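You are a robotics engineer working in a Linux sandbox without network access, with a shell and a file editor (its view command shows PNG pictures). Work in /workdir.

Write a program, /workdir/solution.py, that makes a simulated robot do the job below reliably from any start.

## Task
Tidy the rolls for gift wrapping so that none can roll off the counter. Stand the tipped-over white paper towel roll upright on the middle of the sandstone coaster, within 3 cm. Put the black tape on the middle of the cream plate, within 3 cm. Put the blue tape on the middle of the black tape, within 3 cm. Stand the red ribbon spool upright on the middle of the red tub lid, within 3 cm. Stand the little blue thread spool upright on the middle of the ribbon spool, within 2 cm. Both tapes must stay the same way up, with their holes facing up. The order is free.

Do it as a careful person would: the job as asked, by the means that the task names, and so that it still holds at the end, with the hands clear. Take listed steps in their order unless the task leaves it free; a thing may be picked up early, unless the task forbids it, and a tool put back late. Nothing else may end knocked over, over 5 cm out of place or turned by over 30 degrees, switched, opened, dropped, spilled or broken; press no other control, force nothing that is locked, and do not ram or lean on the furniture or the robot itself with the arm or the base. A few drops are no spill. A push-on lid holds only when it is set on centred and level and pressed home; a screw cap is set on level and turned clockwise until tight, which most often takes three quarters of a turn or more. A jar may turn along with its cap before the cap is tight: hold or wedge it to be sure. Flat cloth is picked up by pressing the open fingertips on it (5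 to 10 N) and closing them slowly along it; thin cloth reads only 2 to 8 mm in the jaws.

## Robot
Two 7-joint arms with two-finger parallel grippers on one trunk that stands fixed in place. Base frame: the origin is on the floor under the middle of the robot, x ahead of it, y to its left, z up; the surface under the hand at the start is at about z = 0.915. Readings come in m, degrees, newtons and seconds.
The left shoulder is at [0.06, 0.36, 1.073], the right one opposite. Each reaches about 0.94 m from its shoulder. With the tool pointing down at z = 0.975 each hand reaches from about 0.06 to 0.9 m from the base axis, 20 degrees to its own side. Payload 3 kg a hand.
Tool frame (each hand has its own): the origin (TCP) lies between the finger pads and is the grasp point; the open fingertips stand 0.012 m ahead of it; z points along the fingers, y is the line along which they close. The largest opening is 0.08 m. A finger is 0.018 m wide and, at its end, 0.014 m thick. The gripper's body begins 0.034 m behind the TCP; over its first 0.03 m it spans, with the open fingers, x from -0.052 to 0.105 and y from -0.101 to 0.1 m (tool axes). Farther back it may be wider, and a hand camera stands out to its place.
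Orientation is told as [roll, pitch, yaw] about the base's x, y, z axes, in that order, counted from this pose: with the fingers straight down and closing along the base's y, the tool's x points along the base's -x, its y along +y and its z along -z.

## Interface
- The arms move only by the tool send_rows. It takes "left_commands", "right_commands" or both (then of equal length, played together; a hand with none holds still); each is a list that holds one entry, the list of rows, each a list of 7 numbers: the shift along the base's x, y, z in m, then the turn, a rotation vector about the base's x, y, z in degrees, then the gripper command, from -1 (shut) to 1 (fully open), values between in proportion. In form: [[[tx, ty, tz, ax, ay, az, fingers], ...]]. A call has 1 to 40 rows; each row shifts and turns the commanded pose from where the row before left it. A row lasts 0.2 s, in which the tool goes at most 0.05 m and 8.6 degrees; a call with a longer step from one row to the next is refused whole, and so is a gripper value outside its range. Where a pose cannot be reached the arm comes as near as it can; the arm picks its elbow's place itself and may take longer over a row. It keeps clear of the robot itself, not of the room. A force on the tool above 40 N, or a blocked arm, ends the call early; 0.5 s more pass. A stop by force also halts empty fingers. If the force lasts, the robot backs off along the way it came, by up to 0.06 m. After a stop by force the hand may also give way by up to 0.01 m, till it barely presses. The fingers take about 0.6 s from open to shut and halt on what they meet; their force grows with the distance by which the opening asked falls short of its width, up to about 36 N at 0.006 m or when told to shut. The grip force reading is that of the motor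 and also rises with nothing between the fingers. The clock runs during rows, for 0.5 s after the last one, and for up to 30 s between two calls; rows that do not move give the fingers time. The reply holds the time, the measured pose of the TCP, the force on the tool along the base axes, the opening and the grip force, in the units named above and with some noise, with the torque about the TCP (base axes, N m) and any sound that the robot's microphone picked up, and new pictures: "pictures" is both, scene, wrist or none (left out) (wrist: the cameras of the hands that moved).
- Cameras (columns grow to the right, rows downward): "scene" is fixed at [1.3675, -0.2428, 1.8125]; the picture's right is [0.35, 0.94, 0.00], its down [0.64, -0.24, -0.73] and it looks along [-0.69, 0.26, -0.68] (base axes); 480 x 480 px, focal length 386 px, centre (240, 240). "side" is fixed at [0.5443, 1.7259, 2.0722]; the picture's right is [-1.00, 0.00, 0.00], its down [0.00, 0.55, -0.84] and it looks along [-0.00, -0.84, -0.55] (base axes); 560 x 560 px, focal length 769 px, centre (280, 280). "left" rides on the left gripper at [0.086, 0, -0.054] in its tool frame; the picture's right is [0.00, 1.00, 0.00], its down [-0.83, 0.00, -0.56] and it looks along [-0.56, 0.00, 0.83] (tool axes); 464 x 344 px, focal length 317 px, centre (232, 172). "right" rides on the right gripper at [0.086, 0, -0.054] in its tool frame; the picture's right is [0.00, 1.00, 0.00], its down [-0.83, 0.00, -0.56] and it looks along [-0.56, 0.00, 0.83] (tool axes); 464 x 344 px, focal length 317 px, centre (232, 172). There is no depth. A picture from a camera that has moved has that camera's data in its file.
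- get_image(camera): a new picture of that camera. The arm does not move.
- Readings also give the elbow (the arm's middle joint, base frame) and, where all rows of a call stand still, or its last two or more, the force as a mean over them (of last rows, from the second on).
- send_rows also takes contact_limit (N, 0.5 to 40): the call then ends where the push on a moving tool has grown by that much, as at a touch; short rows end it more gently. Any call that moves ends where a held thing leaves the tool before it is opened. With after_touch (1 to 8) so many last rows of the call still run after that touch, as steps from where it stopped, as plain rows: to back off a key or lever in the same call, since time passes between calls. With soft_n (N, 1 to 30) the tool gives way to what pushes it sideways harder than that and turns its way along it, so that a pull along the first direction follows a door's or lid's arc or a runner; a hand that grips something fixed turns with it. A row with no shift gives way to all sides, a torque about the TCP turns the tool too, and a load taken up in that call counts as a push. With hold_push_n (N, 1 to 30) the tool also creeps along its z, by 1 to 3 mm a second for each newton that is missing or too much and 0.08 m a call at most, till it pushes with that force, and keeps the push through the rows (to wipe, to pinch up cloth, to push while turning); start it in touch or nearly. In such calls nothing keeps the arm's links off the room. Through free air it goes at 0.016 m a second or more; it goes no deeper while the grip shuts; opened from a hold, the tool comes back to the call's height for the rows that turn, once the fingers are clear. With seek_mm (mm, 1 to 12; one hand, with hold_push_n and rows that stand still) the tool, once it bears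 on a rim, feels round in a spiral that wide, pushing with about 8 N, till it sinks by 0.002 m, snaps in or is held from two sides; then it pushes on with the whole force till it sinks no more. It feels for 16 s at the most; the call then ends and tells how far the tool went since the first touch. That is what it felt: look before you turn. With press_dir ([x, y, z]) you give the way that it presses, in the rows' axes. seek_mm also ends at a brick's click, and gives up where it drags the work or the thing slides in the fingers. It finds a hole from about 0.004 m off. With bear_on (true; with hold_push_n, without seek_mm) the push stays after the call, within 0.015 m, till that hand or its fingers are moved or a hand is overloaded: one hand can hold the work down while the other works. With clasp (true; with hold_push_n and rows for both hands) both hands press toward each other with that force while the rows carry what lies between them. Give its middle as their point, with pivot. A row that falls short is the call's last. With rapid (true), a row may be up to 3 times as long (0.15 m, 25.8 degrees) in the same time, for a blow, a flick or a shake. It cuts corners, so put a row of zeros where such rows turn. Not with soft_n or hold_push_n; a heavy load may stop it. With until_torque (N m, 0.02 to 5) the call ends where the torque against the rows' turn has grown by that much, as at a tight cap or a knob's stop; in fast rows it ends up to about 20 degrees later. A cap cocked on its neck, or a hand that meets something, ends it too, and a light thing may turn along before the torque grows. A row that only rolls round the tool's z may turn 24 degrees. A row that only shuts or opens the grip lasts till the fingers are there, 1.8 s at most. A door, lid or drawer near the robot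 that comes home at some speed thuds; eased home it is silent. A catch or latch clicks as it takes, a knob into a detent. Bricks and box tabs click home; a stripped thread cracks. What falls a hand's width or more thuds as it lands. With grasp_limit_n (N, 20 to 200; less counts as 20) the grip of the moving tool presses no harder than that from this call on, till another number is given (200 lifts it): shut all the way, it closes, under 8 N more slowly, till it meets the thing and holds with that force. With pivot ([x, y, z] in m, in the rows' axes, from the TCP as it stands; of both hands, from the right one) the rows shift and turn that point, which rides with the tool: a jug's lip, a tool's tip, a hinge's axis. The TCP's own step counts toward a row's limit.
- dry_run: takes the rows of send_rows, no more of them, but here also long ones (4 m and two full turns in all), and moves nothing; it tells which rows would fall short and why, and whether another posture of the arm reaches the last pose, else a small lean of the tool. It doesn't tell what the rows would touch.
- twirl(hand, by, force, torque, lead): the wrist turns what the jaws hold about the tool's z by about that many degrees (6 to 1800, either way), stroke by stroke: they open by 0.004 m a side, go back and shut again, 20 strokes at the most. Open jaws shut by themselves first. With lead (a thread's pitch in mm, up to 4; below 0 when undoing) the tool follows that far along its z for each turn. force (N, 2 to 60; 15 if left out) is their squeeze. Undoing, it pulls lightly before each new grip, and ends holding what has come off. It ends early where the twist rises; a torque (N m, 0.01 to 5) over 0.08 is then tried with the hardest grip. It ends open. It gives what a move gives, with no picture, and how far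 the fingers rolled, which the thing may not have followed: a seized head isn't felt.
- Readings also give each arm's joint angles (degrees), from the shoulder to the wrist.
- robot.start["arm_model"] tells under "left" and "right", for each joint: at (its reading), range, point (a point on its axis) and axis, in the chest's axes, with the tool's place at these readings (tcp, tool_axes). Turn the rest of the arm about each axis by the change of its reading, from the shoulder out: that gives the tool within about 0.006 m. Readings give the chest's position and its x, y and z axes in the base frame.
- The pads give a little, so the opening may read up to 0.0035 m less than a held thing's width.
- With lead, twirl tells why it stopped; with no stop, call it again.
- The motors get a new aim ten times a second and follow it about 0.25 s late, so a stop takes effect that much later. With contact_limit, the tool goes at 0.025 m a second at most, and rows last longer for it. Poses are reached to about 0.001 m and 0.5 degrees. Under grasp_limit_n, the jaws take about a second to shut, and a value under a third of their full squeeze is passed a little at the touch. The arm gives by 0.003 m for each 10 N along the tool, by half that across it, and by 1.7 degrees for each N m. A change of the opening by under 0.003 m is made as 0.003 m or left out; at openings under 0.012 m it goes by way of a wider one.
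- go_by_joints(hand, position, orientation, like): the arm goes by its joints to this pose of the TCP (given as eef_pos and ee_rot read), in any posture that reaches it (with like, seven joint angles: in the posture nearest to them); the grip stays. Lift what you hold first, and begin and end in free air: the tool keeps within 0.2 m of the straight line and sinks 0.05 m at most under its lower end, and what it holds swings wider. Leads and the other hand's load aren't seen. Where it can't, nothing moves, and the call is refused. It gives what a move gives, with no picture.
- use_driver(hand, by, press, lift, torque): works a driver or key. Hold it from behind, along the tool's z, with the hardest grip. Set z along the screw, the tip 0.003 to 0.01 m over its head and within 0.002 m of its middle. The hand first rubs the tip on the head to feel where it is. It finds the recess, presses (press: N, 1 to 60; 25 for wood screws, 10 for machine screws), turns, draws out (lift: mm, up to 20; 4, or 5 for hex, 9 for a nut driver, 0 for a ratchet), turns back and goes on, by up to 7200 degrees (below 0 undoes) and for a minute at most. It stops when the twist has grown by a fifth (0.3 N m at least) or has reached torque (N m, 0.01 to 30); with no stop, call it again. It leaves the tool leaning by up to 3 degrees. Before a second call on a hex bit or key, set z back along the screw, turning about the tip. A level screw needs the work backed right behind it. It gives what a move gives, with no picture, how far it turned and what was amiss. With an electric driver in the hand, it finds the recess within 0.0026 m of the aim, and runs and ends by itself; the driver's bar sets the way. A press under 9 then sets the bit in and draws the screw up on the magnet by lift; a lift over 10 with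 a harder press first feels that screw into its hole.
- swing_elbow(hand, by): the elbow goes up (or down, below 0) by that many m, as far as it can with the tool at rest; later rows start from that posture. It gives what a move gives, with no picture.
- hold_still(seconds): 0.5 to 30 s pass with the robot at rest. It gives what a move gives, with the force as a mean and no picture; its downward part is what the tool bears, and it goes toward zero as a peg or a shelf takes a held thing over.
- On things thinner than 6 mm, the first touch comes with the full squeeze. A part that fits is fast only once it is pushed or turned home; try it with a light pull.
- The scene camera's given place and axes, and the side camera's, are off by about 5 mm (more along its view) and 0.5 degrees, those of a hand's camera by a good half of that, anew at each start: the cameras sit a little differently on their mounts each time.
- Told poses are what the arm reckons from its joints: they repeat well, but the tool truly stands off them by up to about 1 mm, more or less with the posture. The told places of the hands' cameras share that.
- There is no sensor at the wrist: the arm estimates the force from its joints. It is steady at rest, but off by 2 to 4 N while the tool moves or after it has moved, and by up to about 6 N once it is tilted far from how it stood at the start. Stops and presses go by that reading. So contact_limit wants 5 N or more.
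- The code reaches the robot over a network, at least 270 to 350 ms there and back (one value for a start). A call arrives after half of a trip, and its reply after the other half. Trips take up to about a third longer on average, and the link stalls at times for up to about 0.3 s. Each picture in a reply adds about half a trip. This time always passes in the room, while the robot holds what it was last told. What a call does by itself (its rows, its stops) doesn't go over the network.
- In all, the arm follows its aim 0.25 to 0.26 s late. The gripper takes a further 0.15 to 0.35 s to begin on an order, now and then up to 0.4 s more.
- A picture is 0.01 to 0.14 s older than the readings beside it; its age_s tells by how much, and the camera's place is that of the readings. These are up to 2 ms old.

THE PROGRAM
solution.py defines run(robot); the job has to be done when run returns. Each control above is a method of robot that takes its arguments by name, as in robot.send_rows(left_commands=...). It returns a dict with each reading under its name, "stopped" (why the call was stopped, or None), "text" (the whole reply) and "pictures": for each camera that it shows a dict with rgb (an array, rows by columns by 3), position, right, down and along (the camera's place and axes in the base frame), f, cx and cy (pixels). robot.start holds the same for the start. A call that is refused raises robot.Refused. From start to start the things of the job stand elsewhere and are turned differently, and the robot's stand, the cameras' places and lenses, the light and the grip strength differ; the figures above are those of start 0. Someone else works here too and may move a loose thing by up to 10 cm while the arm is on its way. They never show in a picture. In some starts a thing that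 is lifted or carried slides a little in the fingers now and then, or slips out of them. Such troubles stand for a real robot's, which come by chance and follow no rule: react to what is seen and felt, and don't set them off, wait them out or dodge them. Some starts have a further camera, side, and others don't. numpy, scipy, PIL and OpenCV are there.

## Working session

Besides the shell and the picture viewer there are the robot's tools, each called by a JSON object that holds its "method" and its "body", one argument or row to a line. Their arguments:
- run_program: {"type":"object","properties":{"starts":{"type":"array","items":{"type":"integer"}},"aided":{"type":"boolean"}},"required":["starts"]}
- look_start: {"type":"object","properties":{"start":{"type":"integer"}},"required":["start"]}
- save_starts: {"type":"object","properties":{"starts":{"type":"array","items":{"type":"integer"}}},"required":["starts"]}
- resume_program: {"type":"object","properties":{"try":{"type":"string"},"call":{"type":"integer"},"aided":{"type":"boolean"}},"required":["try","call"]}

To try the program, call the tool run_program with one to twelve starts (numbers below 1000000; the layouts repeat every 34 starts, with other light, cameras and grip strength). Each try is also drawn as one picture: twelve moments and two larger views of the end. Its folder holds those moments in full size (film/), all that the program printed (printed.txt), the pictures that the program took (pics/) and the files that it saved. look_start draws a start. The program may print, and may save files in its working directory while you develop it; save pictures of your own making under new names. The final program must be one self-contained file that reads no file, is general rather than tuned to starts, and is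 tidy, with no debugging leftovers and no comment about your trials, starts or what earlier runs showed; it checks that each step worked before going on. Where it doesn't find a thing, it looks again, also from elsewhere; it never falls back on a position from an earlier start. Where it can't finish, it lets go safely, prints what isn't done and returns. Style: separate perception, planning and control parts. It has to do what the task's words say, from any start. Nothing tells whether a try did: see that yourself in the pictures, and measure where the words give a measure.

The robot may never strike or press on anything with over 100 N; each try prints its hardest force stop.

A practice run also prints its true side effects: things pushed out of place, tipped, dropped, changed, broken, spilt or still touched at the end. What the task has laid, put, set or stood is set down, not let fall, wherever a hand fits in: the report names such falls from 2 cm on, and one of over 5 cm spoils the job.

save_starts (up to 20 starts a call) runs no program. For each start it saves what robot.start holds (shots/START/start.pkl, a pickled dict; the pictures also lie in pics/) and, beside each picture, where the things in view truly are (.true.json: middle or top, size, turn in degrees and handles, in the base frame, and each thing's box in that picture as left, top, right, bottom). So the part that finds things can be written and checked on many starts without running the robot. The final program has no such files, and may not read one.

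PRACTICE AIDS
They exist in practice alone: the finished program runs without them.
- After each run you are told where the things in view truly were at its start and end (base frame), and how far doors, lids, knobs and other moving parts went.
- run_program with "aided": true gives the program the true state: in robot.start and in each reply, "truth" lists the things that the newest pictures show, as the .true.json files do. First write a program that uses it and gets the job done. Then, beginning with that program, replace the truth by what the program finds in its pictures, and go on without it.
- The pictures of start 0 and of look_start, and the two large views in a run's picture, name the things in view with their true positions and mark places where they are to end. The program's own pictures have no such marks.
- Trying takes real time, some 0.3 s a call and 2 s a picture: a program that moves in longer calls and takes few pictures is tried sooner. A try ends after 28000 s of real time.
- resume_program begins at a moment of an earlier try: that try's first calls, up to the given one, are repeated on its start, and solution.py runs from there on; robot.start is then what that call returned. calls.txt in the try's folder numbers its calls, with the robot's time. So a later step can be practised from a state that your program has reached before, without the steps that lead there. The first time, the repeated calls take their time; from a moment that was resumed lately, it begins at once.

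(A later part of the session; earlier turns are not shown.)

{"method": "run_program", "body": {
  "starts": [23,25,30,31,32,33,34,35,36,37,38,39],
  "aided": true
}}

```text
start 23: the program ran to its end; ended at 647 s after 378 calls; force stops 0; side effects: ribbon spool was let fall 5 cm into its place; picture: runs/009_start23/film.png
truly, at the start (base frame, m): paper towel roll middle [0.919, -0.428, 0.951], turned 76.0 degrees; sandstone coaster middle [0.7, -0.309, 0.918], turned 87.0 degrees; duct tape middle [0.56, -0.071, 0.939], turned -97.0 degrees; side plate middle [0.488, 0.132, 0.924], turned 176.0 degrees; masking tape middle [0.55, 0.347, 0.927], turned -156.0 degrees; ribbon spool middle [0.493, 0.534, 0.935], turned -53.0 degrees; food tub lid middle [0.872, 0.464, 1.013], turned -179.0 degrees; thread spool middle [0.668, 0.429, 0.931], turned -57.0 degrees; gift box lid middle [0.742, 0.009, 1.174], turned -72.0 degrees; pink gift box middle [0.742, 0.009, 1.118], turned -72.0 degrees; gift box lid middle [0.738, 0.005, 1.038], turned -81.0 degrees; pink gift box middle [0.738, 0.005, 0.981], turned -81.0 degrees
truly, at the end (base frame, m): paper towel roll middle [0.697, -0.301, 1.062], turned -27.0 degrees; sandstone coaster middle [0.7, -0.309, 0.918], turned 87.0 degrees; duct tape middle [0.489, 0.133, 0.946], turned -67.0 degrees; side plate middle [0.488, 0.132, 0.924], turned 176.0 degrees; masking tape middle [0.49, 0.134, 0.982], turned -171.0 degrees; ribbon spool middle [0.875, 0.463, 1.038], turned -87.0 degrees; food tub lid middle [0.872, 0.464, 1.013], turned -179.0 degrees; thread spool middle [0.879, 0.463, 1.074], turned -61.0 degrees; ribbed tumbler middle [0.455, -0.735, 1.001], turned -47.0 degrees
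280 s: the thread spool is not where it was
363 s: the right hand did not arrive (out of reach)
372 s: the right hand did not arrive (out of reach)
518 s: the coaster keeps moving
Done: the black tape upright on the middle of the plate
Done: the blue tape upright on the middle of the black tape
Done: the ribbon spool upright on the middle of the tub lid
Done: the thread spool upright on the middle of the ribbon spool
Done: the paper towel roll upright on the middle of the coaster

start 25: the program ran to its end; ended at 368 s after 196 calls; force stops 0; side effects: none; picture: runs/009_start25/film.png
truly, at the start (base frame, m): paper towel roll middle [0.819, -0.378, 0.951], turned 76.0 degrees; sandstone coaster middle [0.459, -0.362, 0.918], turned -107.0 degrees; duct tape middle [0.524, -0.191, 0.939], turned -63.0 degrees; side plate middle [0.395, 0.108, 0.924], turned 159.0 degrees; masking tape middle [0.545, 0.439, 0.927], turned -148.0 degrees; ribbon spool middle [0.407, 0.456, 0.935], turned 110.0 degrees; food tub lid middle [0.808, 0.528, 1.013], turned -66.0 degrees; thread spool middle [0.365, 0.53, 0.931], turned -158.0 degrees; gift box lid middle [0.642, 0.059, 1.174], turned -72.0 degrees; pink gift box middle [0.642, 0.059, 1.118], turned -72.0 degrees; gift box lid middle [0.638, 0.055, 1.038], turned -81.0 degrees; pink gift box middle [0.638, 0.055, 0.981], turned -81.0 degrees; food tub middle [0.808, 0.528, 0.961], turned -66.0 degrees; cake candles pack middle [0.806, 0.01, 1.008], turned -84.0 degrees; balloons pack middle [0.82, 0.27, 1.024], turned -100.0 degrees; ribbed tumbler middle [0.6, -0.388, 0.989], turned -14.0 degrees
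truly, at the end (base frame, m): paper towel roll middle [0.46, -0.363, 1.062], turned -106.0 degrees; sandstone coaster middle [0.459, -0.362, 0.918], turned -107.0 degrees; duct tape middle [0.396, 0.108, 0.945], turned -18.0 degrees; side plate middle [0.395, 0.108, 0.924], turned 159.0 degrees; masking tape middle [0.398, 0.107, 0.982], turned -175.0 degrees; ribbon spool middle [0.806, 0.528, 1.038], turned 34.0 degrees; food tub lid middle [0.808, 0.528, 1.013], turned -66.0 degrees; thread spool middle [0.806, 0.529, 1.074], turned 97.0 degrees; ribbed tumbler middle [0.355, -0.685, 1.001], turned -47.0 degrees; ribbed tumbler middle [0.6, -0.388, 0.989], turned -14.0 degrees
truly, parts that move: outlet test button slides from 0 (shut) to 2 (open) mm: -0 at the start, -0 to -0 on the way, -0 at the end; outlet reset button slides from 0 (shut) to 4 (open) mm: 0 at the start, 0 to 0 on the way, 0 at the end
Done: the black tape upright on the middle of the plate
Done: the blue tape upright on the middle of the black tape
Done: the ribbon spool upright on the middle of the tub lid
Done: the thread spool upright on the middle of the ribbon spool
Done: the paper towel roll upright on the middle of the coaster

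start 30: the program ran to its end; ended at 387 s after 213 calls; force stops 0; side effects: none; picture: runs/009_start30/film.png
truly, at the start (base frame, m): paper towel roll middle [0.869, -0.428, 0.951], turned 76.0 degrees; sandstone coaster middle [0.493, -0.378, 0.918], turned 179.0 degrees; duct tape middle [0.577, -0.184, 0.939], turned 34.0 degrees; side plate middle [0.449, 0.074, 0.924], turned 160.0 degrees; masking tape middle [0.552, 0.317, 0.927], turned 174.0 degrees; ribbon spool middle [0.382, 0.502, 0.935], turned 83.0 degrees; food tub lid middle [0.838, 0.46, 1.013], turned 57.0 degrees; thread spool middle [0.548, 0.425, 0.931], turned -58.0 degrees; gift box lid middle [0.692, 0.009, 1.174], turned -72.0 degrees; pink gift box middle [0.692, 0.009, 1.118], turned -72.0 degrees; gift box lid middle [0.688, 0.005, 1.038], turned -81.0 degrees; pink gift box middle [0.688, 0.005, 0.981], turned -81.0 degrees; cake candles pack middle [0.856, -0.04, 1.008], turned -84.0 degrees; treat bags pack middle [0.905, -0.07, 1.02], turned -76.0 degrees; streamers pack middle [0.907, 0.09, 1.036], turned -90.0 degrees; ribbed tumbler middle [0.65, -0.438, 0.989], turned -14.0 degrees
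truly, at the end (base frame, m): paper towel roll middle [0.494, -0.38, 1.062], turned -106.0 degrees; sandstone coaster middle [0.493, -0.378, 0.918], turned 179.0 degrees; duct tape middle [0.449, 0.074, 0.945], turned 91.0 degrees; side plate middle [0.449, 0.074, 0.924], turned 160.0 degrees; masking tape middle [0.449, 0.072, 0.982], turned 143.0 degrees; ribbon spool middle [0.836, 0.461, 1.038], turned -7.0 degrees; food tub lid middle [0.838, 0.46, 1.013], turned 57.0 degrees; thread spool middle [0.838, 0.461, 1.074], turned -42.0 degrees; ribbed tumbler middle [0.405, -0.735, 1.001], turned -47.0 degrees
60 s: the black tape is not where it was
Done: the black tape upright on the middle of the plate
Done: the blue tape upright on the middle of the black tape
Done: the ribbon spool upright on the middle of the tub lid
Done: the thread spool upright on the middle of the ribbon spool
Done: the paper towel roll upright on the middle of the coaster

start 31: the program ran to its end; ended at 372 s after 202 calls; force stops 0; side effects: none; picture: runs/009_start31/film.png
truly, at the start (base frame, m): paper towel roll middle [0.819, -0.428, 0.951], turned 76.0 degrees; sandstone coaster middle [0.624, -0.19, 0.918], turned 154.0 degrees; duct tape middle [0.39, -0.291, 0.939], turned -124.0 degrees; side plate middle [0.375, 0.03, 0.924], turned -2.0 degrees; masking tape middle [0.625, 0.19, 0.927], turned -54.0 degrees; ribbon spool middle [0.433, 0.393, 0.935], turned -47.0 degrees; food tub lid middle [0.821, 0.477, 1.013], turned -148.0 degrees; thread spool middle [0.319, 0.535, 0.931], turned -15.0 degrees; gift box lid middle [0.642, 0.009, 1.174], turned -72.0 degrees; pink gift box middle [0.642, 0.009, 1.118], turned -72.0 degrees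; gift box lid middle [0.638, 0.005, 1.038], turned -81.0 degrees; pink gift box middle [0.638, 0.005, 0.981], turned -81.0 degrees; cake candles pack middle [0.806, -0.04, 1.008], turned -84.0 degrees; treat bags pack middle [0.855, -0.07, 1.02], turned -76.0 degrees; ribbed tumbler middle [0.6, -0.438, 0.989], turned -14.0 degrees; paper straws pack middle [0.92, -0.055, 1.041], turned -94.0 degrees
truly, at the end (base frame, m): paper towel roll middle [0.631, -0.187, 1.062], turned 14.0 degrees; sandstone coaster middle [0.624, -0.19, 0.918], turned 154.0 degrees; duct tape middle [0.381, 0.029, 0.946], turned -105.0 degrees; side plate middle [0.376, 0.03, 0.924], turned -1.0 degrees; masking tape middle [0.38, 0.028, 0.983], turned -76.0 degrees; ribbon spool middle [0.82, 0.478, 1.038], turned -107.0 degrees; food tub lid middle [0.821, 0.477, 1.013], turned -148.0 degrees; thread spool middle [0.822, 0.48, 1.074], turned -121.0 degrees; ribbed tumbler middle [0.355, -0.735, 1.001], turned -47.0 degrees; ribbed tumbler middle [0.6, -0.438, 0.989], turned -14.0 degrees
truly, parts that move: end cabinet drawer slides from 0 (shut) to 420 (open) mm: 0 at the start, 0 to 0 on the way, 0 at the end
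Done: the black tape upright on the middle of the plate
Done: the blue tape upright on the middle of the black tape
Done: the ribbon spool upright on the middle of the tub lid
Done: the thread spool upright on the middle of the ribbon spool
Done: the paper towel roll upright on the middle of the coaster

start 32: the program ran to its end; ended at 433 s after 220 calls; force stops 0; side effects: none; picture: runs/009_start32/film.png
truly, at the start (base frame, m): paper towel roll middle [0.769, -0.428, 0.951], turned 76.0 degrees; sandstone coaster middle [0.6, -0.254, 0.918], turned 81.0 degrees; duct tape middle [0.418, -0.246, 0.939], turned 71.0 degrees; side plate middle [0.311, 0.135, 0.924], turned 90.0 degrees; masking tape middle [0.485, 0.447, 0.927], turned 177.0 degrees; ribbon spool middle [0.354, 0.488, 0.935], turned 78.0 degrees; food tub lid middle [0.733, 0.462, 1.013], turned -130.0 degrees; thread spool middle [0.311, 0.313, 0.931], turned -103.0 degrees; gift box lid middle [0.592, 0.009, 1.174], turned -72.0 degrees; pink gift box middle [0.592, 0.009, 1.118], turned -72.0 degrees; gift box lid middle [0.588, 0.005, 1.038], turned -81.0 degrees; cake candles pack middle [0.756, -0.04, 1.008], turned -84.0 degrees; pink gift box middle [0.588, 0.005, 0.981], turned -81.0 degrees; treat bags pack middle [0.805, -0.07, 1.02], turned -76.0 degrees; paper straws pack middle [0.87, -0.055, 1.041], turned -94.0 degrees; streamers pack middle [0.807, 0.09, 1.036], turned -90.0 degrees
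truly, at the end (base frame, m): paper towel roll middle [0.599, -0.254, 1.062], turned -26.0 degrees; sandstone coaster middle [0.6, -0.254, 0.918], turned 81.0 degrees; duct tape middle [0.311, 0.136, 0.946], turned 164.0 degrees; side plate middle [0.311, 0.135, 0.924], turned 90.0 degrees; masking tape middle [0.311, 0.138, 0.982], turned 145.0 degrees; ribbon spool middle [0.732, 0.463, 1.038], turned 18.0 degrees; food tub lid middle [0.733, 0.462, 1.013], turned -130.0 degrees; thread spool middle [0.731, 0.465, 1.074], turned 1.0 degrees; ribbed tumbler middle [0.55, -0.438, 0.989], turned -14.0 degrees; ribbed tumbler middle [0.305, -0.735, 1.001], turned -47.0 degrees
truly, parts that move: outlet reset button slides from 0 (shut) to 4 (open) mm: 0 at the start, 0 to 0 on the way, 0 at the end; end cabinet drawer slides from 0 (shut) to 420 (open) mm: 0 at the start, 0 to 0 on the way, 0 at the end
300 s: the paper towel roll slipped
Done: the black tape upright on the middle of the plate
Done: the blue tape upright on the middle of the black tape
Done: the ribbon spool upright on the middle of the tub lid
Done: the thread spool upright on the middle of the ribbon spool
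Done: the paper towel roll upright on the middle of the coaster

start 33: the program ran to its end; ended at 369 s after 201 calls; force stops 0; side effects: none; picture: runs/009_start33/film.png
truly, at the start (base frame, m): paper towel roll middle [0.769, -0.428, 0.951], turned 76.0 degrees; sandstone coaster middle [0.419, -0.463, 0.918], turned -92.0 degrees; duct tape middle [0.291, -0.259, 0.939], turned 173.0 degrees; side plate middle [0.322, 0.17, 0.924], turned -78.0 degrees; masking tape middle [0.516, 0.343, 0.927], turned 106.0 degrees; ribbon spool middle [0.384, 0.372, 0.935], turned 106.0 degrees; food tub lid middle [0.701, 0.451, 1.013], turned -81.0 degrees; thread spool middle [0.344, 0.446, 0.931], turned 1.0 degrees; gift box lid middle [0.592, 0.009, 1.174], turned -72.0 degrees; pink gift box middle [0.592, 0.009, 1.118], turned -72.0 degrees; gift box lid middle [0.588, 0.005, 1.038], turned -81.0 degrees; pink gift box middle [0.588, 0.005, 0.981], turned -81.0 degrees; cake candles pack middle [0.756, -0.04, 1.008], turned -84.0 degrees; treat bags pack middle [0.805, -0.07, 1.02], turned -76.0 degrees; food tub middle [0.701, 0.451, 0.961], turned -81.0 degrees; balloons pack middle [0.77, 0.22, 1.024], turned -100.0 degrees
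truly, at the end (base frame, m): paper towel roll middle [0.422, -0.462, 1.062], turned -91.0 degrees; sandstone coaster middle [0.419, -0.463, 0.918], turned -92.0 degrees; duct tape middle [0.323, 0.17, 0.946], turned -52.0 degrees; side plate middle [0.322, 0.17, 0.924], turned -78.0 degrees; masking tape middle [0.323, 0.171, 0.982], turned 45.0 degrees; ribbon spool middle [0.699, 0.451, 1.038], turned 76.0 degrees; food tub lid middle [0.701, 0.451, 1.013], turned -81.0 degrees; thread spool middle [0.698, 0.452, 1.074], turned -60.0 degrees; ribbed tumbler middle [0.55, -0.438, 0.989], turned -14.0 degrees; ribbed tumbler middle [0.305, -0.735, 1.001], turned -47.0 degrees
truly, parts that move: outlet reset button slides from 0 (shut) to 4 (open) mm: 0 at the start, 0 to 0 on the way, 0 at the end
Done: the black tape upright on the middle of the plate
Done: the blue tape upright on the middle of the black tape
Done: the ribbon spool upright on the middle of the tub lid
Done: the thread spool upright on the middle of the ribbon spool
Done: the paper towel roll upright on the middle of the coaster

start 34: the program ran to its end; ended at 360 s after 196 calls; force stops 0; side effects: none; picture: runs/009_start34/film.png
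truly, at the start (base frame, m): paper towel roll middle [0.819, -0.378, 0.951], turned 76.0 degrees; sandstone coaster middle [0.552, -0.095, 0.918], turned -82.0 degrees; duct tape middle [0.361, -0.105, 0.939], turned 157.0 degrees; side plate middle [0.389, 0.087, 0.924], turned 3.0 degrees; masking tape middle [0.542, 0.344, 0.927], turned 27.0 degrees; ribbon spool middle [0.376, 0.29, 0.935], turned -176.0 degrees; food tub lid middle [0.816, 0.546, 1.013], turned -117.0 degrees; thread spool middle [0.618, 0.486, 0.931], turned 126.0 degrees; gift box lid middle [0.642, 0.059, 1.174], turned -72.0 degrees; pink gift box middle [0.642, 0.059, 1.118], turned -72.0 degrees; gift box lid middle [0.638, 0.055, 1.038], turned -81.0 degrees; pink gift box middle [0.638, 0.055, 0.981], turned -81.0 degrees; cake candles pack middle [0.806, 0.01, 1.008], turned -84.0 degrees; treat bags pack middle [0.855, -0.02, 1.02], turned -76.0 degrees; ribbed tumbler middle [0.6, -0.388, 0.989], turned -14.0 degrees; balloons pack middle [0.82, 0.27, 1.024], turned -100.0 degrees
truly, at the end (base frame, m): paper towel roll middle [0.553, -0.095, 1.062], turned 44.0 degrees; sandstone coaster middle [0.552, -0.095, 0.918], turned -82.0 degrees; duct tape middle [0.391, 0.088, 0.946], turned 155.0 degrees; side plate middle [0.389, 0.087, 0.924], turned 3.0 degrees; masking tape middle [0.393, 0.089, 0.982], turned 1.0 degrees; ribbon spool middle [0.813, 0.547, 1.038], turned 109.0 degrees; food tub lid middle [0.816, 0.546, 1.013], turned -116.0 degrees; thread spool middle [0.815, 0.548, 1.074], turned 140.0 degrees; ribbed tumbler middle [0.355, -0.685, 1.001], turned -47.0 degrees; ribbed tumbler middle [0.6, -0.388, 0.989], turned -14.0 degrees
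truly, parts that move: outlet test button slides from 0 (shut) to 2 (open) mm: -0 at the start, -0 to -0 on the way, -0 at the end; outlet reset button slides from 0 (shut) to 4 (open) mm: 0 at the start, 0 to 0 on the way, 0 at the end
Done: the black tape upright on the middle of the plate
Done: the blue tape upright on the middle of the black tape
Done: the ribbon spool upright on the middle of the tub lid
Done: the thread spool upright on the middle of the ribbon spool
Done: the paper towel roll upright on the middle of the coaster

start 35: the program ran to its end; ended at 408 s after 211 calls; force stops 0; side effects: none; picture: runs/009_start35/film.png
truly, at the start (base frame, m): paper towel roll middle [0.769, -0.378, 0.951], turned 76.0 degrees; sandstone coaster middle [0.721, -0.218, 0.918], turned 13.0 degrees; duct tape middle [0.329, -0.251, 0.939], turned -66.0 degrees; side plate middle [0.321, 0.122, 0.924], turned 169.0 degrees; masking tape middle [0.576, 0.259, 0.927], turned 111.0 degrees; ribbon spool middle [0.367, 0.309, 0.935], turned -163.0 degrees; food tub lid middle [0.713, 0.584, 1.013], turned 64.0 degrees; thread spool middle [0.474, 0.35, 0.931], turned -18.0 degrees; gift box lid middle [0.592, 0.059, 1.174], turned -72.0 degrees; pink gift box middle [0.592, 0.059, 1.118], turned -72.0 degrees; gift box lid middle [0.588, 0.055, 1.038], turned -81.0 degrees; pink gift box middle [0.588, 0.055, 0.981], turned -81.0 degrees; ribbed tumbler middle [0.55, -0.388, 0.989], turned -14.0 degrees; balloons pack middle [0.77, 0.27, 1.024], turned -100.0 degrees; cake candles pack middle [0.756, 0.01, 1.008], turned -84.0 degrees; treat bags pack middle [0.805, -0.02, 1.02], turned -76.0 degrees
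truly, at the end (base frame, m): paper towel roll middle [0.717, -0.218, 1.062], turned -31.0 degrees; sandstone coaster middle [0.721, -0.218, 0.918], turned 13.0 degrees; duct tape middle [0.322, 0.12, 0.946], turned 54.0 degrees; side plate middle [0.321, 0.122, 0.924], turned 169.0 degrees; masking tape middle [0.322, 0.119, 0.982], turned 67.0 degrees; ribbon spool middle [0.711, 0.583, 1.038], turned -58.0 degrees; food tub lid middle [0.713, 0.584, 1.013], turned 64.0 degrees; thread spool middle [0.711, 0.583, 1.074], turned 11.0 degrees; ribbed tumbler middle [0.305, -0.685, 1.001], turned -47.0 degrees; ribbed tumbler middle [0.55, -0.388, 0.989], turned -14.0 degrees
truly, parts that move: outlet reset button slides from 0 (shut) to 4 (open) mm: 0 at the start, 0 to 0 on the way, 0 at the end
64 s: the black tape is not where it was
Done: the black tape upright on the middle of the plate
Done: the blue tape upright on the middle of the black tape
Done: the ribbon spool upright on the middle of the tub lid
Done: the thread spool upright on the middle of the ribbon spool
Done: the paper towel roll upright on the middle of the coaster

start 36: the program ran to its end; ended at 369 s after 197 calls; force stops 0; side effects: none; picture: runs/009_start36/film.png
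truly, at the start (base frame, m): paper towel roll middle [0.819, -0.428, 0.951], turned 76.0 degrees; sandstone coaster middle [0.627, -0.259, 0.918], turned -42.0 degrees; duct tape middle [0.395, -0.214, 0.939], turned 66.0 degrees; side plate middle [0.433, 0.064, 0.924], turned -85.0 degrees; masking tape middle [0.604, 0.367, 0.927], turned -47.0 degrees; ribbon spool middle [0.422, 0.285, 0.935], turned 50.0 degrees; food tub lid middle [0.848, 0.442, 1.013], turned 88.0 degrees; thread spool middle [0.341, 0.536, 0.931], turned 30.0 degrees; gift box lid middle [0.642, 0.009, 1.174], turned -72.0 degrees; pink gift box middle [0.642, 0.009, 1.118], turned -72.0 degrees; gift box lid middle [0.638, 0.005, 1.038], turned -81.0 degrees; pink gift box middle [0.638, 0.005, 0.981], turned -81.0 degrees; cake candles pack middle [0.806, -0.04, 1.008], turned -84.0 degrees; treat bags pack middle [0.855, -0.07, 1.02], turned -76.0 degrees; streamers pack middle [0.857, 0.09, 1.036], turned -90.0 degrees; paper straws pack middle [0.92, -0.055, 1.041], turned -94.0 degrees
truly, at the end (base frame, m): paper towel roll middle [0.625, -0.26, 1.062], turned -31.0 degrees; sandstone coaster middle [0.627, -0.259, 0.918], turned -42.0 degrees; duct tape middle [0.432, 0.062, 0.946], turned 68.0 degrees; side plate middle [0.433, 0.064, 0.924], turned -85.0 degrees; masking tape middle [0.431, 0.062, 0.982], turned -79.0 degrees; ribbon spool middle [0.844, 0.442, 1.038], turned 111.0 degrees; food tub lid middle [0.848, 0.442, 1.013], turned 88.0 degrees; thread spool middle [0.842, 0.443, 1.074], turned 150.0 degrees; ribbed tumbler middle [0.355, -0.735, 1.001], turned -47.0 degrees; ribbed tumbler middle [0.6, -0.438, 0.989], turned -14.0 degrees
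Done: the black tape upright on the middle of the plate
Done: the blue tape upright on the middle of the black tape
Done: the ribbon spool upright on the middle of the tub lid
Done: the thread spool upright on the middle of the ribbon spool
Done: the paper towel roll upright on the middle of the coaster

start 37: the program ran to its end; ended at 385 s after 196 calls; force stops 0; side effects: none; picture: runs/009_start37/film.png
truly, at the start (base frame, m): paper towel roll middle [0.919, -0.428, 0.951], turned 76.0 degrees; sandstone coaster middle [0.724, -0.242, 0.918], turned 3.0 degrees; duct tape middle [0.539, -0.339, 0.939], turned 128.0 degrees; side plate middle [0.5, 0.067, 0.924], turned 91.0 degrees; masking tape middle [0.661, 0.25, 0.927], turned 179.0 degrees; ribbon spool middle [0.589, 0.524, 0.935], turned 69.0 degrees; food tub lid middle [0.902, 0.519, 1.013], turned 112.0 degrees; thread spool middle [0.502, 0.456, 0.931], turned -28.0 degrees; gift box lid middle [0.742, 0.009, 1.174], turned -72.0 degrees; pink gift box middle [0.742, 0.009, 1.118], turned -72.0 degrees; gift box lid middle [0.738, 0.005, 1.038], turned -81.0 degrees; pink gift box middle [0.738, 0.005, 0.981], turned -81.0 degrees
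truly, at the end (base frame, m): paper towel roll middle [0.721, -0.241, 1.062], turned 30.0 degrees; sandstone coaster middle [0.724, -0.242, 0.918], turned 3.0 degrees; duct tape middle [0.5, 0.068, 0.946], turned -169.0 degrees; side plate middle [0.5, 0.067, 0.924], turned 91.0 degrees; masking tape middle [0.495, 0.07, 0.982], turned 164.0 degrees; ribbon spool middle [0.9, 0.517, 1.038], turned -65.0 degrees; food tub lid middle [0.902, 0.519, 1.013], turned 112.0 degrees; thread spool middle [0.9, 0.517, 1.074], turned -163.0 degrees; ribbed tumbler middle [0.455, -0.735, 1.001], turned -47.0 degrees
Done: the black tape upright on the middle of the plate
Done: the blue tape upright on the middle of the black tape
Done: the ribbon spool upright on the middle of the tub lid
Done: the thread spool upright on the middle of the ribbon spool
Done: the paper towel roll upright on the middle of the coaster

start 38: the program ran to its end; ended at 356 s after 200 calls; force stops 0; side effects: none; picture: runs/009_start38/film.png
truly, at the start (base frame, m): paper towel roll middle [0.819, -0.528, 0.951], turned 76.0 degrees; sandstone coaster middle [0.47, -0.406, 0.918], turned -96.0 degrees; duct tape middle [0.396, -0.216, 0.939], turned -172.0 degrees; side plate middle [0.372, 0.001, 0.924], turned 78.0 degrees; masking tape middle [0.558, 0.272, 0.927], turned 134.0 degrees; ribbon spool middle [0.369, 0.253, 0.935], turned 26.0 degrees; food tub lid middle [0.768, 0.355, 1.013], turned 9.0 degrees; thread spool middle [0.368, 0.526, 0.931], turned -119.0 degrees; gift box lid middle [0.642, -0.091, 1.174], turned -72.0 degrees; pink gift box middle [0.642, -0.091, 1.118], turned -72.0 degrees; gift box lid middle [0.638, -0.095, 1.038], turned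 -81.0 degrees; pink gift box middle [0.638, -0.095, 0.981], turned -81.0 degrees; cake candles pack middle [0.806, -0.14, 1.008], turned -84.0 degrees; treat bags pack middle [0.855, -0.17, 1.02], turned -76.0 degrees; streamers pack middle [0.857, -0.01, 1.036], turned -90.0 degrees; food tub middle [0.768, 0.355, 0.961], turned 9.0 degrees
truly, at the end (base frame, m): paper towel roll middle [0.469, -0.409, 1.062], turned 29.0 degrees; sandstone coaster middle [0.47, -0.406, 0.918], turned -96.0 degrees; duct tape middle [0.373, 0.0, 0.946], turned -172.0 degrees; side plate middle [0.372, 0.001, 0.924], turned 78.0 degrees; masking tape middle [0.372, -0.001, 0.982], turned 104.0 degrees; ribbon spool middle [0.766, 0.356, 1.038], turned -19.0 degrees; food tub lid middle [0.768, 0.355, 1.013], turned 9.0 degrees; thread spool middle [0.766, 0.356, 1.074], turned 151.0 degrees; ribbed tumbler middle [0.6, -0.538, 0.989], turned -14.0 degrees
Done: the black tape upright on the middle of the plate
Done: the blue tape upright on the middle of the black tape
Done: the ribbon spool upright on the middle of the tub lid
Done: the thread spool upright on the middle of the ribbon spool
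Done: the paper towel roll upright on the middle of the coaster

start 39: the program ran to its end; ended at 568 s after 288 calls; force stops 0; side effects: foil pan broken; picture: runs/009_start39/film.png
truly, at the start (base frame, m): paper towel roll middle [0.819, -0.478, 0.951], turned 76.0 degrees; sandstone coaster middle [0.515, -0.194, 0.918], turned -167.0 degrees; duct tape middle [0.404, -0.334, 0.939], turned -91.0 degrees; side plate middle [0.404, 0.061, 0.924], turned 136.0 degrees; masking tape middle [0.641, 0.2, 0.927], turned 84.0 degrees; ribbon spool middle [0.473, 0.379, 0.935], turned 175.0 degrees; food tub lid middle [0.719, 0.434, 1.013], turned -145.0 degrees; thread spool middle [0.327, 0.398, 0.931], turned -22.0 degrees; gift box lid middle [0.642, -0.041, 1.174], turned -72.0 degrees; pink gift box middle [0.642, -0.041, 1.118], turned -72.0 degrees; gift box lid middle [0.638, -0.045, 1.038], turned -81.0 degrees; food tub middle [0.719, 0.434, 0.961], turned -145.0 degrees; balloons pack middle [0.82, 0.17, 1.024], turned -100.0 degrees; pink gift box middle [0.638, -0.045, 0.981], turned -81.0 degrees; party napkins pack middle [0.9, 0.145, 1.049], turned -82.0 degrees; cake candles pack middle [0.806, -0.09, 1.008], turned -84.0 degrees
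truly, at the end (base frame, m): paper towel roll middle [0.514, -0.205, 1.062], turned 46.0 degrees; sandstone coaster middle [0.515, -0.194, 0.918], turned -167.0 degrees; duct tape middle [0.406, 0.06, 0.946], turned -92.0 degrees; side plate middle [0.404, 0.061, 0.924], turned 136.0 degrees; masking tape middle [0.641, 0.2, 0.927], turned 84.0 degrees; ribbon spool middle [0.717, 0.433, 1.038], turned 175.0 degrees; food tub lid middle [0.719, 0.434, 1.013], turned -145.0 degrees; thread spool middle [0.717, 0.432, 1.074], turned 68.0 degrees; ribbed tumbler middle [0.6, -0.488, 0.989], turned -14.0 degrees
121 s: the jaws did not get hold of the blue tape
154 s: the jaws did not get hold of the blue tape
184 s: the jaws did not get hold of the blue tape
215 s: the jaws did not get hold of the blue tape
246 s: the jaws did not get hold of the blue tape
276 s: the jaws did not get hold of the blue tape
307 s: the jaws did not get hold of the blue tape
339 s: the jaws did not get hold of the blue tape
354 s: the ribbon spool is not where it was
Done: the black tape upright on the middle of the plate
NOT done: the blue tape upright on the middle of the black tape
Done: the ribbon spool upright on the middle of the tub lid
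Done: the thread spool upright on the middle of the ribbon spool
Done: the paper towel roll upright on the middle of the coaster
```

```bash
cd /workdir; awk '/attempt ribbon/{f=1} f' runs/009_start23/log.txt | grep -v swin | sed -n 4,32p | cut -c1-180; echo; awk '/attempt blue/{f=1} f' runs/009_start39/log.txt | grep -v swin | sed -n 4,16p | cut -c1-220; grep "transfer blue" runs/009_start39/log.txt | cut -c1-150
```

```text
 154.6   transfer ribbon spool (867 465 1018) -> <plan 11 left g(492 535 942)(-0 -20 10) r(867 465 1045)(-0 -20 -5)> 1.6s
 154.6 pick left ribbon spool 
 159.2   #86 send l 10 (459 529 1036) (0 -20 10) q (-8 -26 -17 157 -5 30 -10) F (0 0 -1) w 79.5/0 
 159.2   track ribbon spool [le87] -> <ribbon spool (494 534 935) l0 b0 q0.80 w0.65 err(1 0 0) t0> 0.0s
 161.5   #88 send l 4 (478 531 984) (0 -20 10) q (-4 -16 -20 157 -1 18 -13) F (-2 -1 0) w 79.5/0 
 161.5   track ribbon spool [le89] -> <ribbon spool (495 534 935) l0 b0 q0.82 w0.67 err(2 -0 0) t0> 0.0s
 163.2   #90 send l 1 (482 532 976) (0 -20 10) q (-4 -14 -20 156 -1 18 -13) F (-0 -0 -0) w 79.5/0 
 166.1   #91 send l 10 (494 534 943) (-0 -20 10) q (1 -7 -23 155 8 12 -20) F (0 -1 1) w 79.5/0 
 168.2   #92 send l 1 (494 534 943) (-0 -20 10) q (1 -7 -23 155 8 12 -20) F (0 -1 1) w 59.4/31 
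 170.0   #93 send l 4 (494 534 993) (-0 -20 10) q (-4 -14 -20 154 -1 21 -13) F (-2 -0 -2) w 59.4/31 
 170.0 line_up left tub lid
 170.0   best_release left -> [6.64 <(867 465 1046)(-0 -20 -5)>] 1.1s
 175.7   #94 send l 18 (867 465 1096) (-1 -20 -5) q (-2 42 -10 60 14 60 -18) F (-1 -0 0) w 59.4/31 
 175.7   viewpoint right tub lid -> <(584 118 1345)(0 -24 51)> 0.2s
 180.6   #95 send r 18 (584 119 1345) (0 -24 51) q (29 21 18 58 -4 78 -6) F (-1 -0 1) w 54.5/0 
 180.6   track tub lid [le96 ri97 sc98 si99] -> <tub lid (870 456 1013) l0 b0 q0.76 w1.22 err(-2 -8 0) t0> 0.1s
 180.6   track tub lid [le100 ri101 sc102 si103] -> <tub lid (869 455 1013) l0 b0 q0.80 w1.19 err(-3 -9 0) t0> 0.1s
 188.2   #104 send l 9 (867 464 1064) (-0 -20 -5) q (-2 42 -10 64 14 56 -19) F (-0 -1 1) w 59.4/31 
 188.2   track tub lid [le105 ri106 sc107 si108] -> <tub lid (869 455 1013) l0 b0 q0.81 w1.17 err(-3 -9 0) t0> 0.1s
 188.2 set_down left (867 465 1018)
 193.0   #109 send l 9 (867 464 1045) (-0 -20 -5) q (-2 42 -10 66 14 54 -19) F (-1 -1 1) w 59.4/31 stopped in row 7 (left hand): the force on the tool changed by as much
 193.0 let_go left <ribbon spool (867 465 1038) l0 b132 q0.82 w0.67 err(0 -0 0) t0>
 194.5   #110 send l 1 (867 464 1045) (-0 -20 -5) q (-2 42 -10 66 14 54 -19) F (-1 -1 0) w 79.9/0 
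 196.1   #111 send l 4 (847 467 1101) (0 -19 -5) q (-1 36 -10 68 13 58 -19) F (-1 -1 -1) w 79.9/0 
 197.7   #112 send l 3 (827 468 1158) (0 -19 -5) q (-2 31 -11 68 12 63 -18) F (-2 1 -2) w 79.9/0 
 197.7   find ribbon spool [le113 ri114] -> <ribbon spool (851 445 1038) l0 b0 q1.00 w1.48 err(-1 -0 0) t0> 0.3s
 197.7 attempt ribbon spool
 197.7 find_again tub lid
 197.7   viewpoint left tub lid -> <(776 496 1283)(22 20 -94)> 0.2s

 106.5   transfer blue tape (406 61 970) -> <plan 12 left g(677 230 932)(0 0 -50) r(452 69 987)(0 0 -80)> 1.5s
 106.5 pick left blue tape 
 111.9   #57 send l 14 (676 229 1033) (-0 0 -50) q (7 16 5 103 -2 62 -37) F (-2 0 2) w 54.1/0 
 111.9   track blue tape [le58] -> <blue tape (641 200 928) l0 b0 q1.00 w0.85 err(0 -0 0) t0> 0.0s
 114.8   #59 send l 4 (676 231 978) (-0 -0 -50) q (7 19 5 107 -2 54 -37) F (-1 -0 0) w 54.1/0 
 114.8   track blue tape [le60] -> <blue tape (641 201 928) l0 b0 q1.00 w0.65 err(0 1 0) t0> 0.0s
 116.4   #61 send l 1 (676 231 969) (0 -0 -50) q (7 20 5 107 -2 52 -37) F (0 -1 1) w 54.1/0 
 118.1   #62 send l 10 (678 230 965) (1 -0 -50) q (7 20 5 107 -3 52 -36) F (-1 -3 1) w 54.1/0 stopped in row 4 (left hand): the force on the tool changed by as much
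 119.2   #63 send l 1 (677 231 966) (0 -0 -50) q (7 20 5 107 -2 52 -37) F (-0 -2 0) w 54.1/0 
 121.0   #64 send l 5 (677 230 1032) (0 0 -50) q (7 16 5 103 -2 61 -37) F (-0 -2 0) w 54.1/0 
 121.0 SETBACK in pick the jaws did not get hold of the blue tape
 121.0 attempt blue tape
 121.0 find_again blue tape
 106.5   transfer blue tape (406 61 970) -> <plan 12 left g(677 230 932)(0 0 -50) r(452 69 987)(0 0 -80)> 1.5s
 138.1   transfer blue tape (406 61 970) -> <plan 12 left g(677 230 932)(0 0 -50) r(452 69 987)(0 0 -80)> 1.6s
 169.8   transfer blue tape (406 61 970) -> <plan 12 left g(677 230 932)(0 0 -50) r(452 69 987)(0 0 -80)> 1.4s
 199.8   transfer blue tape (406 61 970) -> <plan 12 left g(677 230 932)(0 0 -50) r(452 69 987)(0 0 -80)> 1.5s
 231.2   transfer blue tape (406 61 970) -> <plan 12 left g(677 230 932)(0 0 -50) r(452 69 987)(0 0 -80)> 1.7s
 261.9   transfer blue tape (406 61 970) -> <plan 12 left g(677 230 932)(0 0 -50) r(452 69 987)(0 0 -80)> 1.7s
 292.4   transfer blue tape (406 61 970) -> <plan 12 left g(677 230 932)(0 0 -50) r(452 69 987)(0 0 -80)> 1.7s
 323.1   transfer blue tape (406 61 970) -> <plan 12 left g(677 230 932)(0 0 -50) r(452 69 987)(0 0 -80)> 1.6s
```

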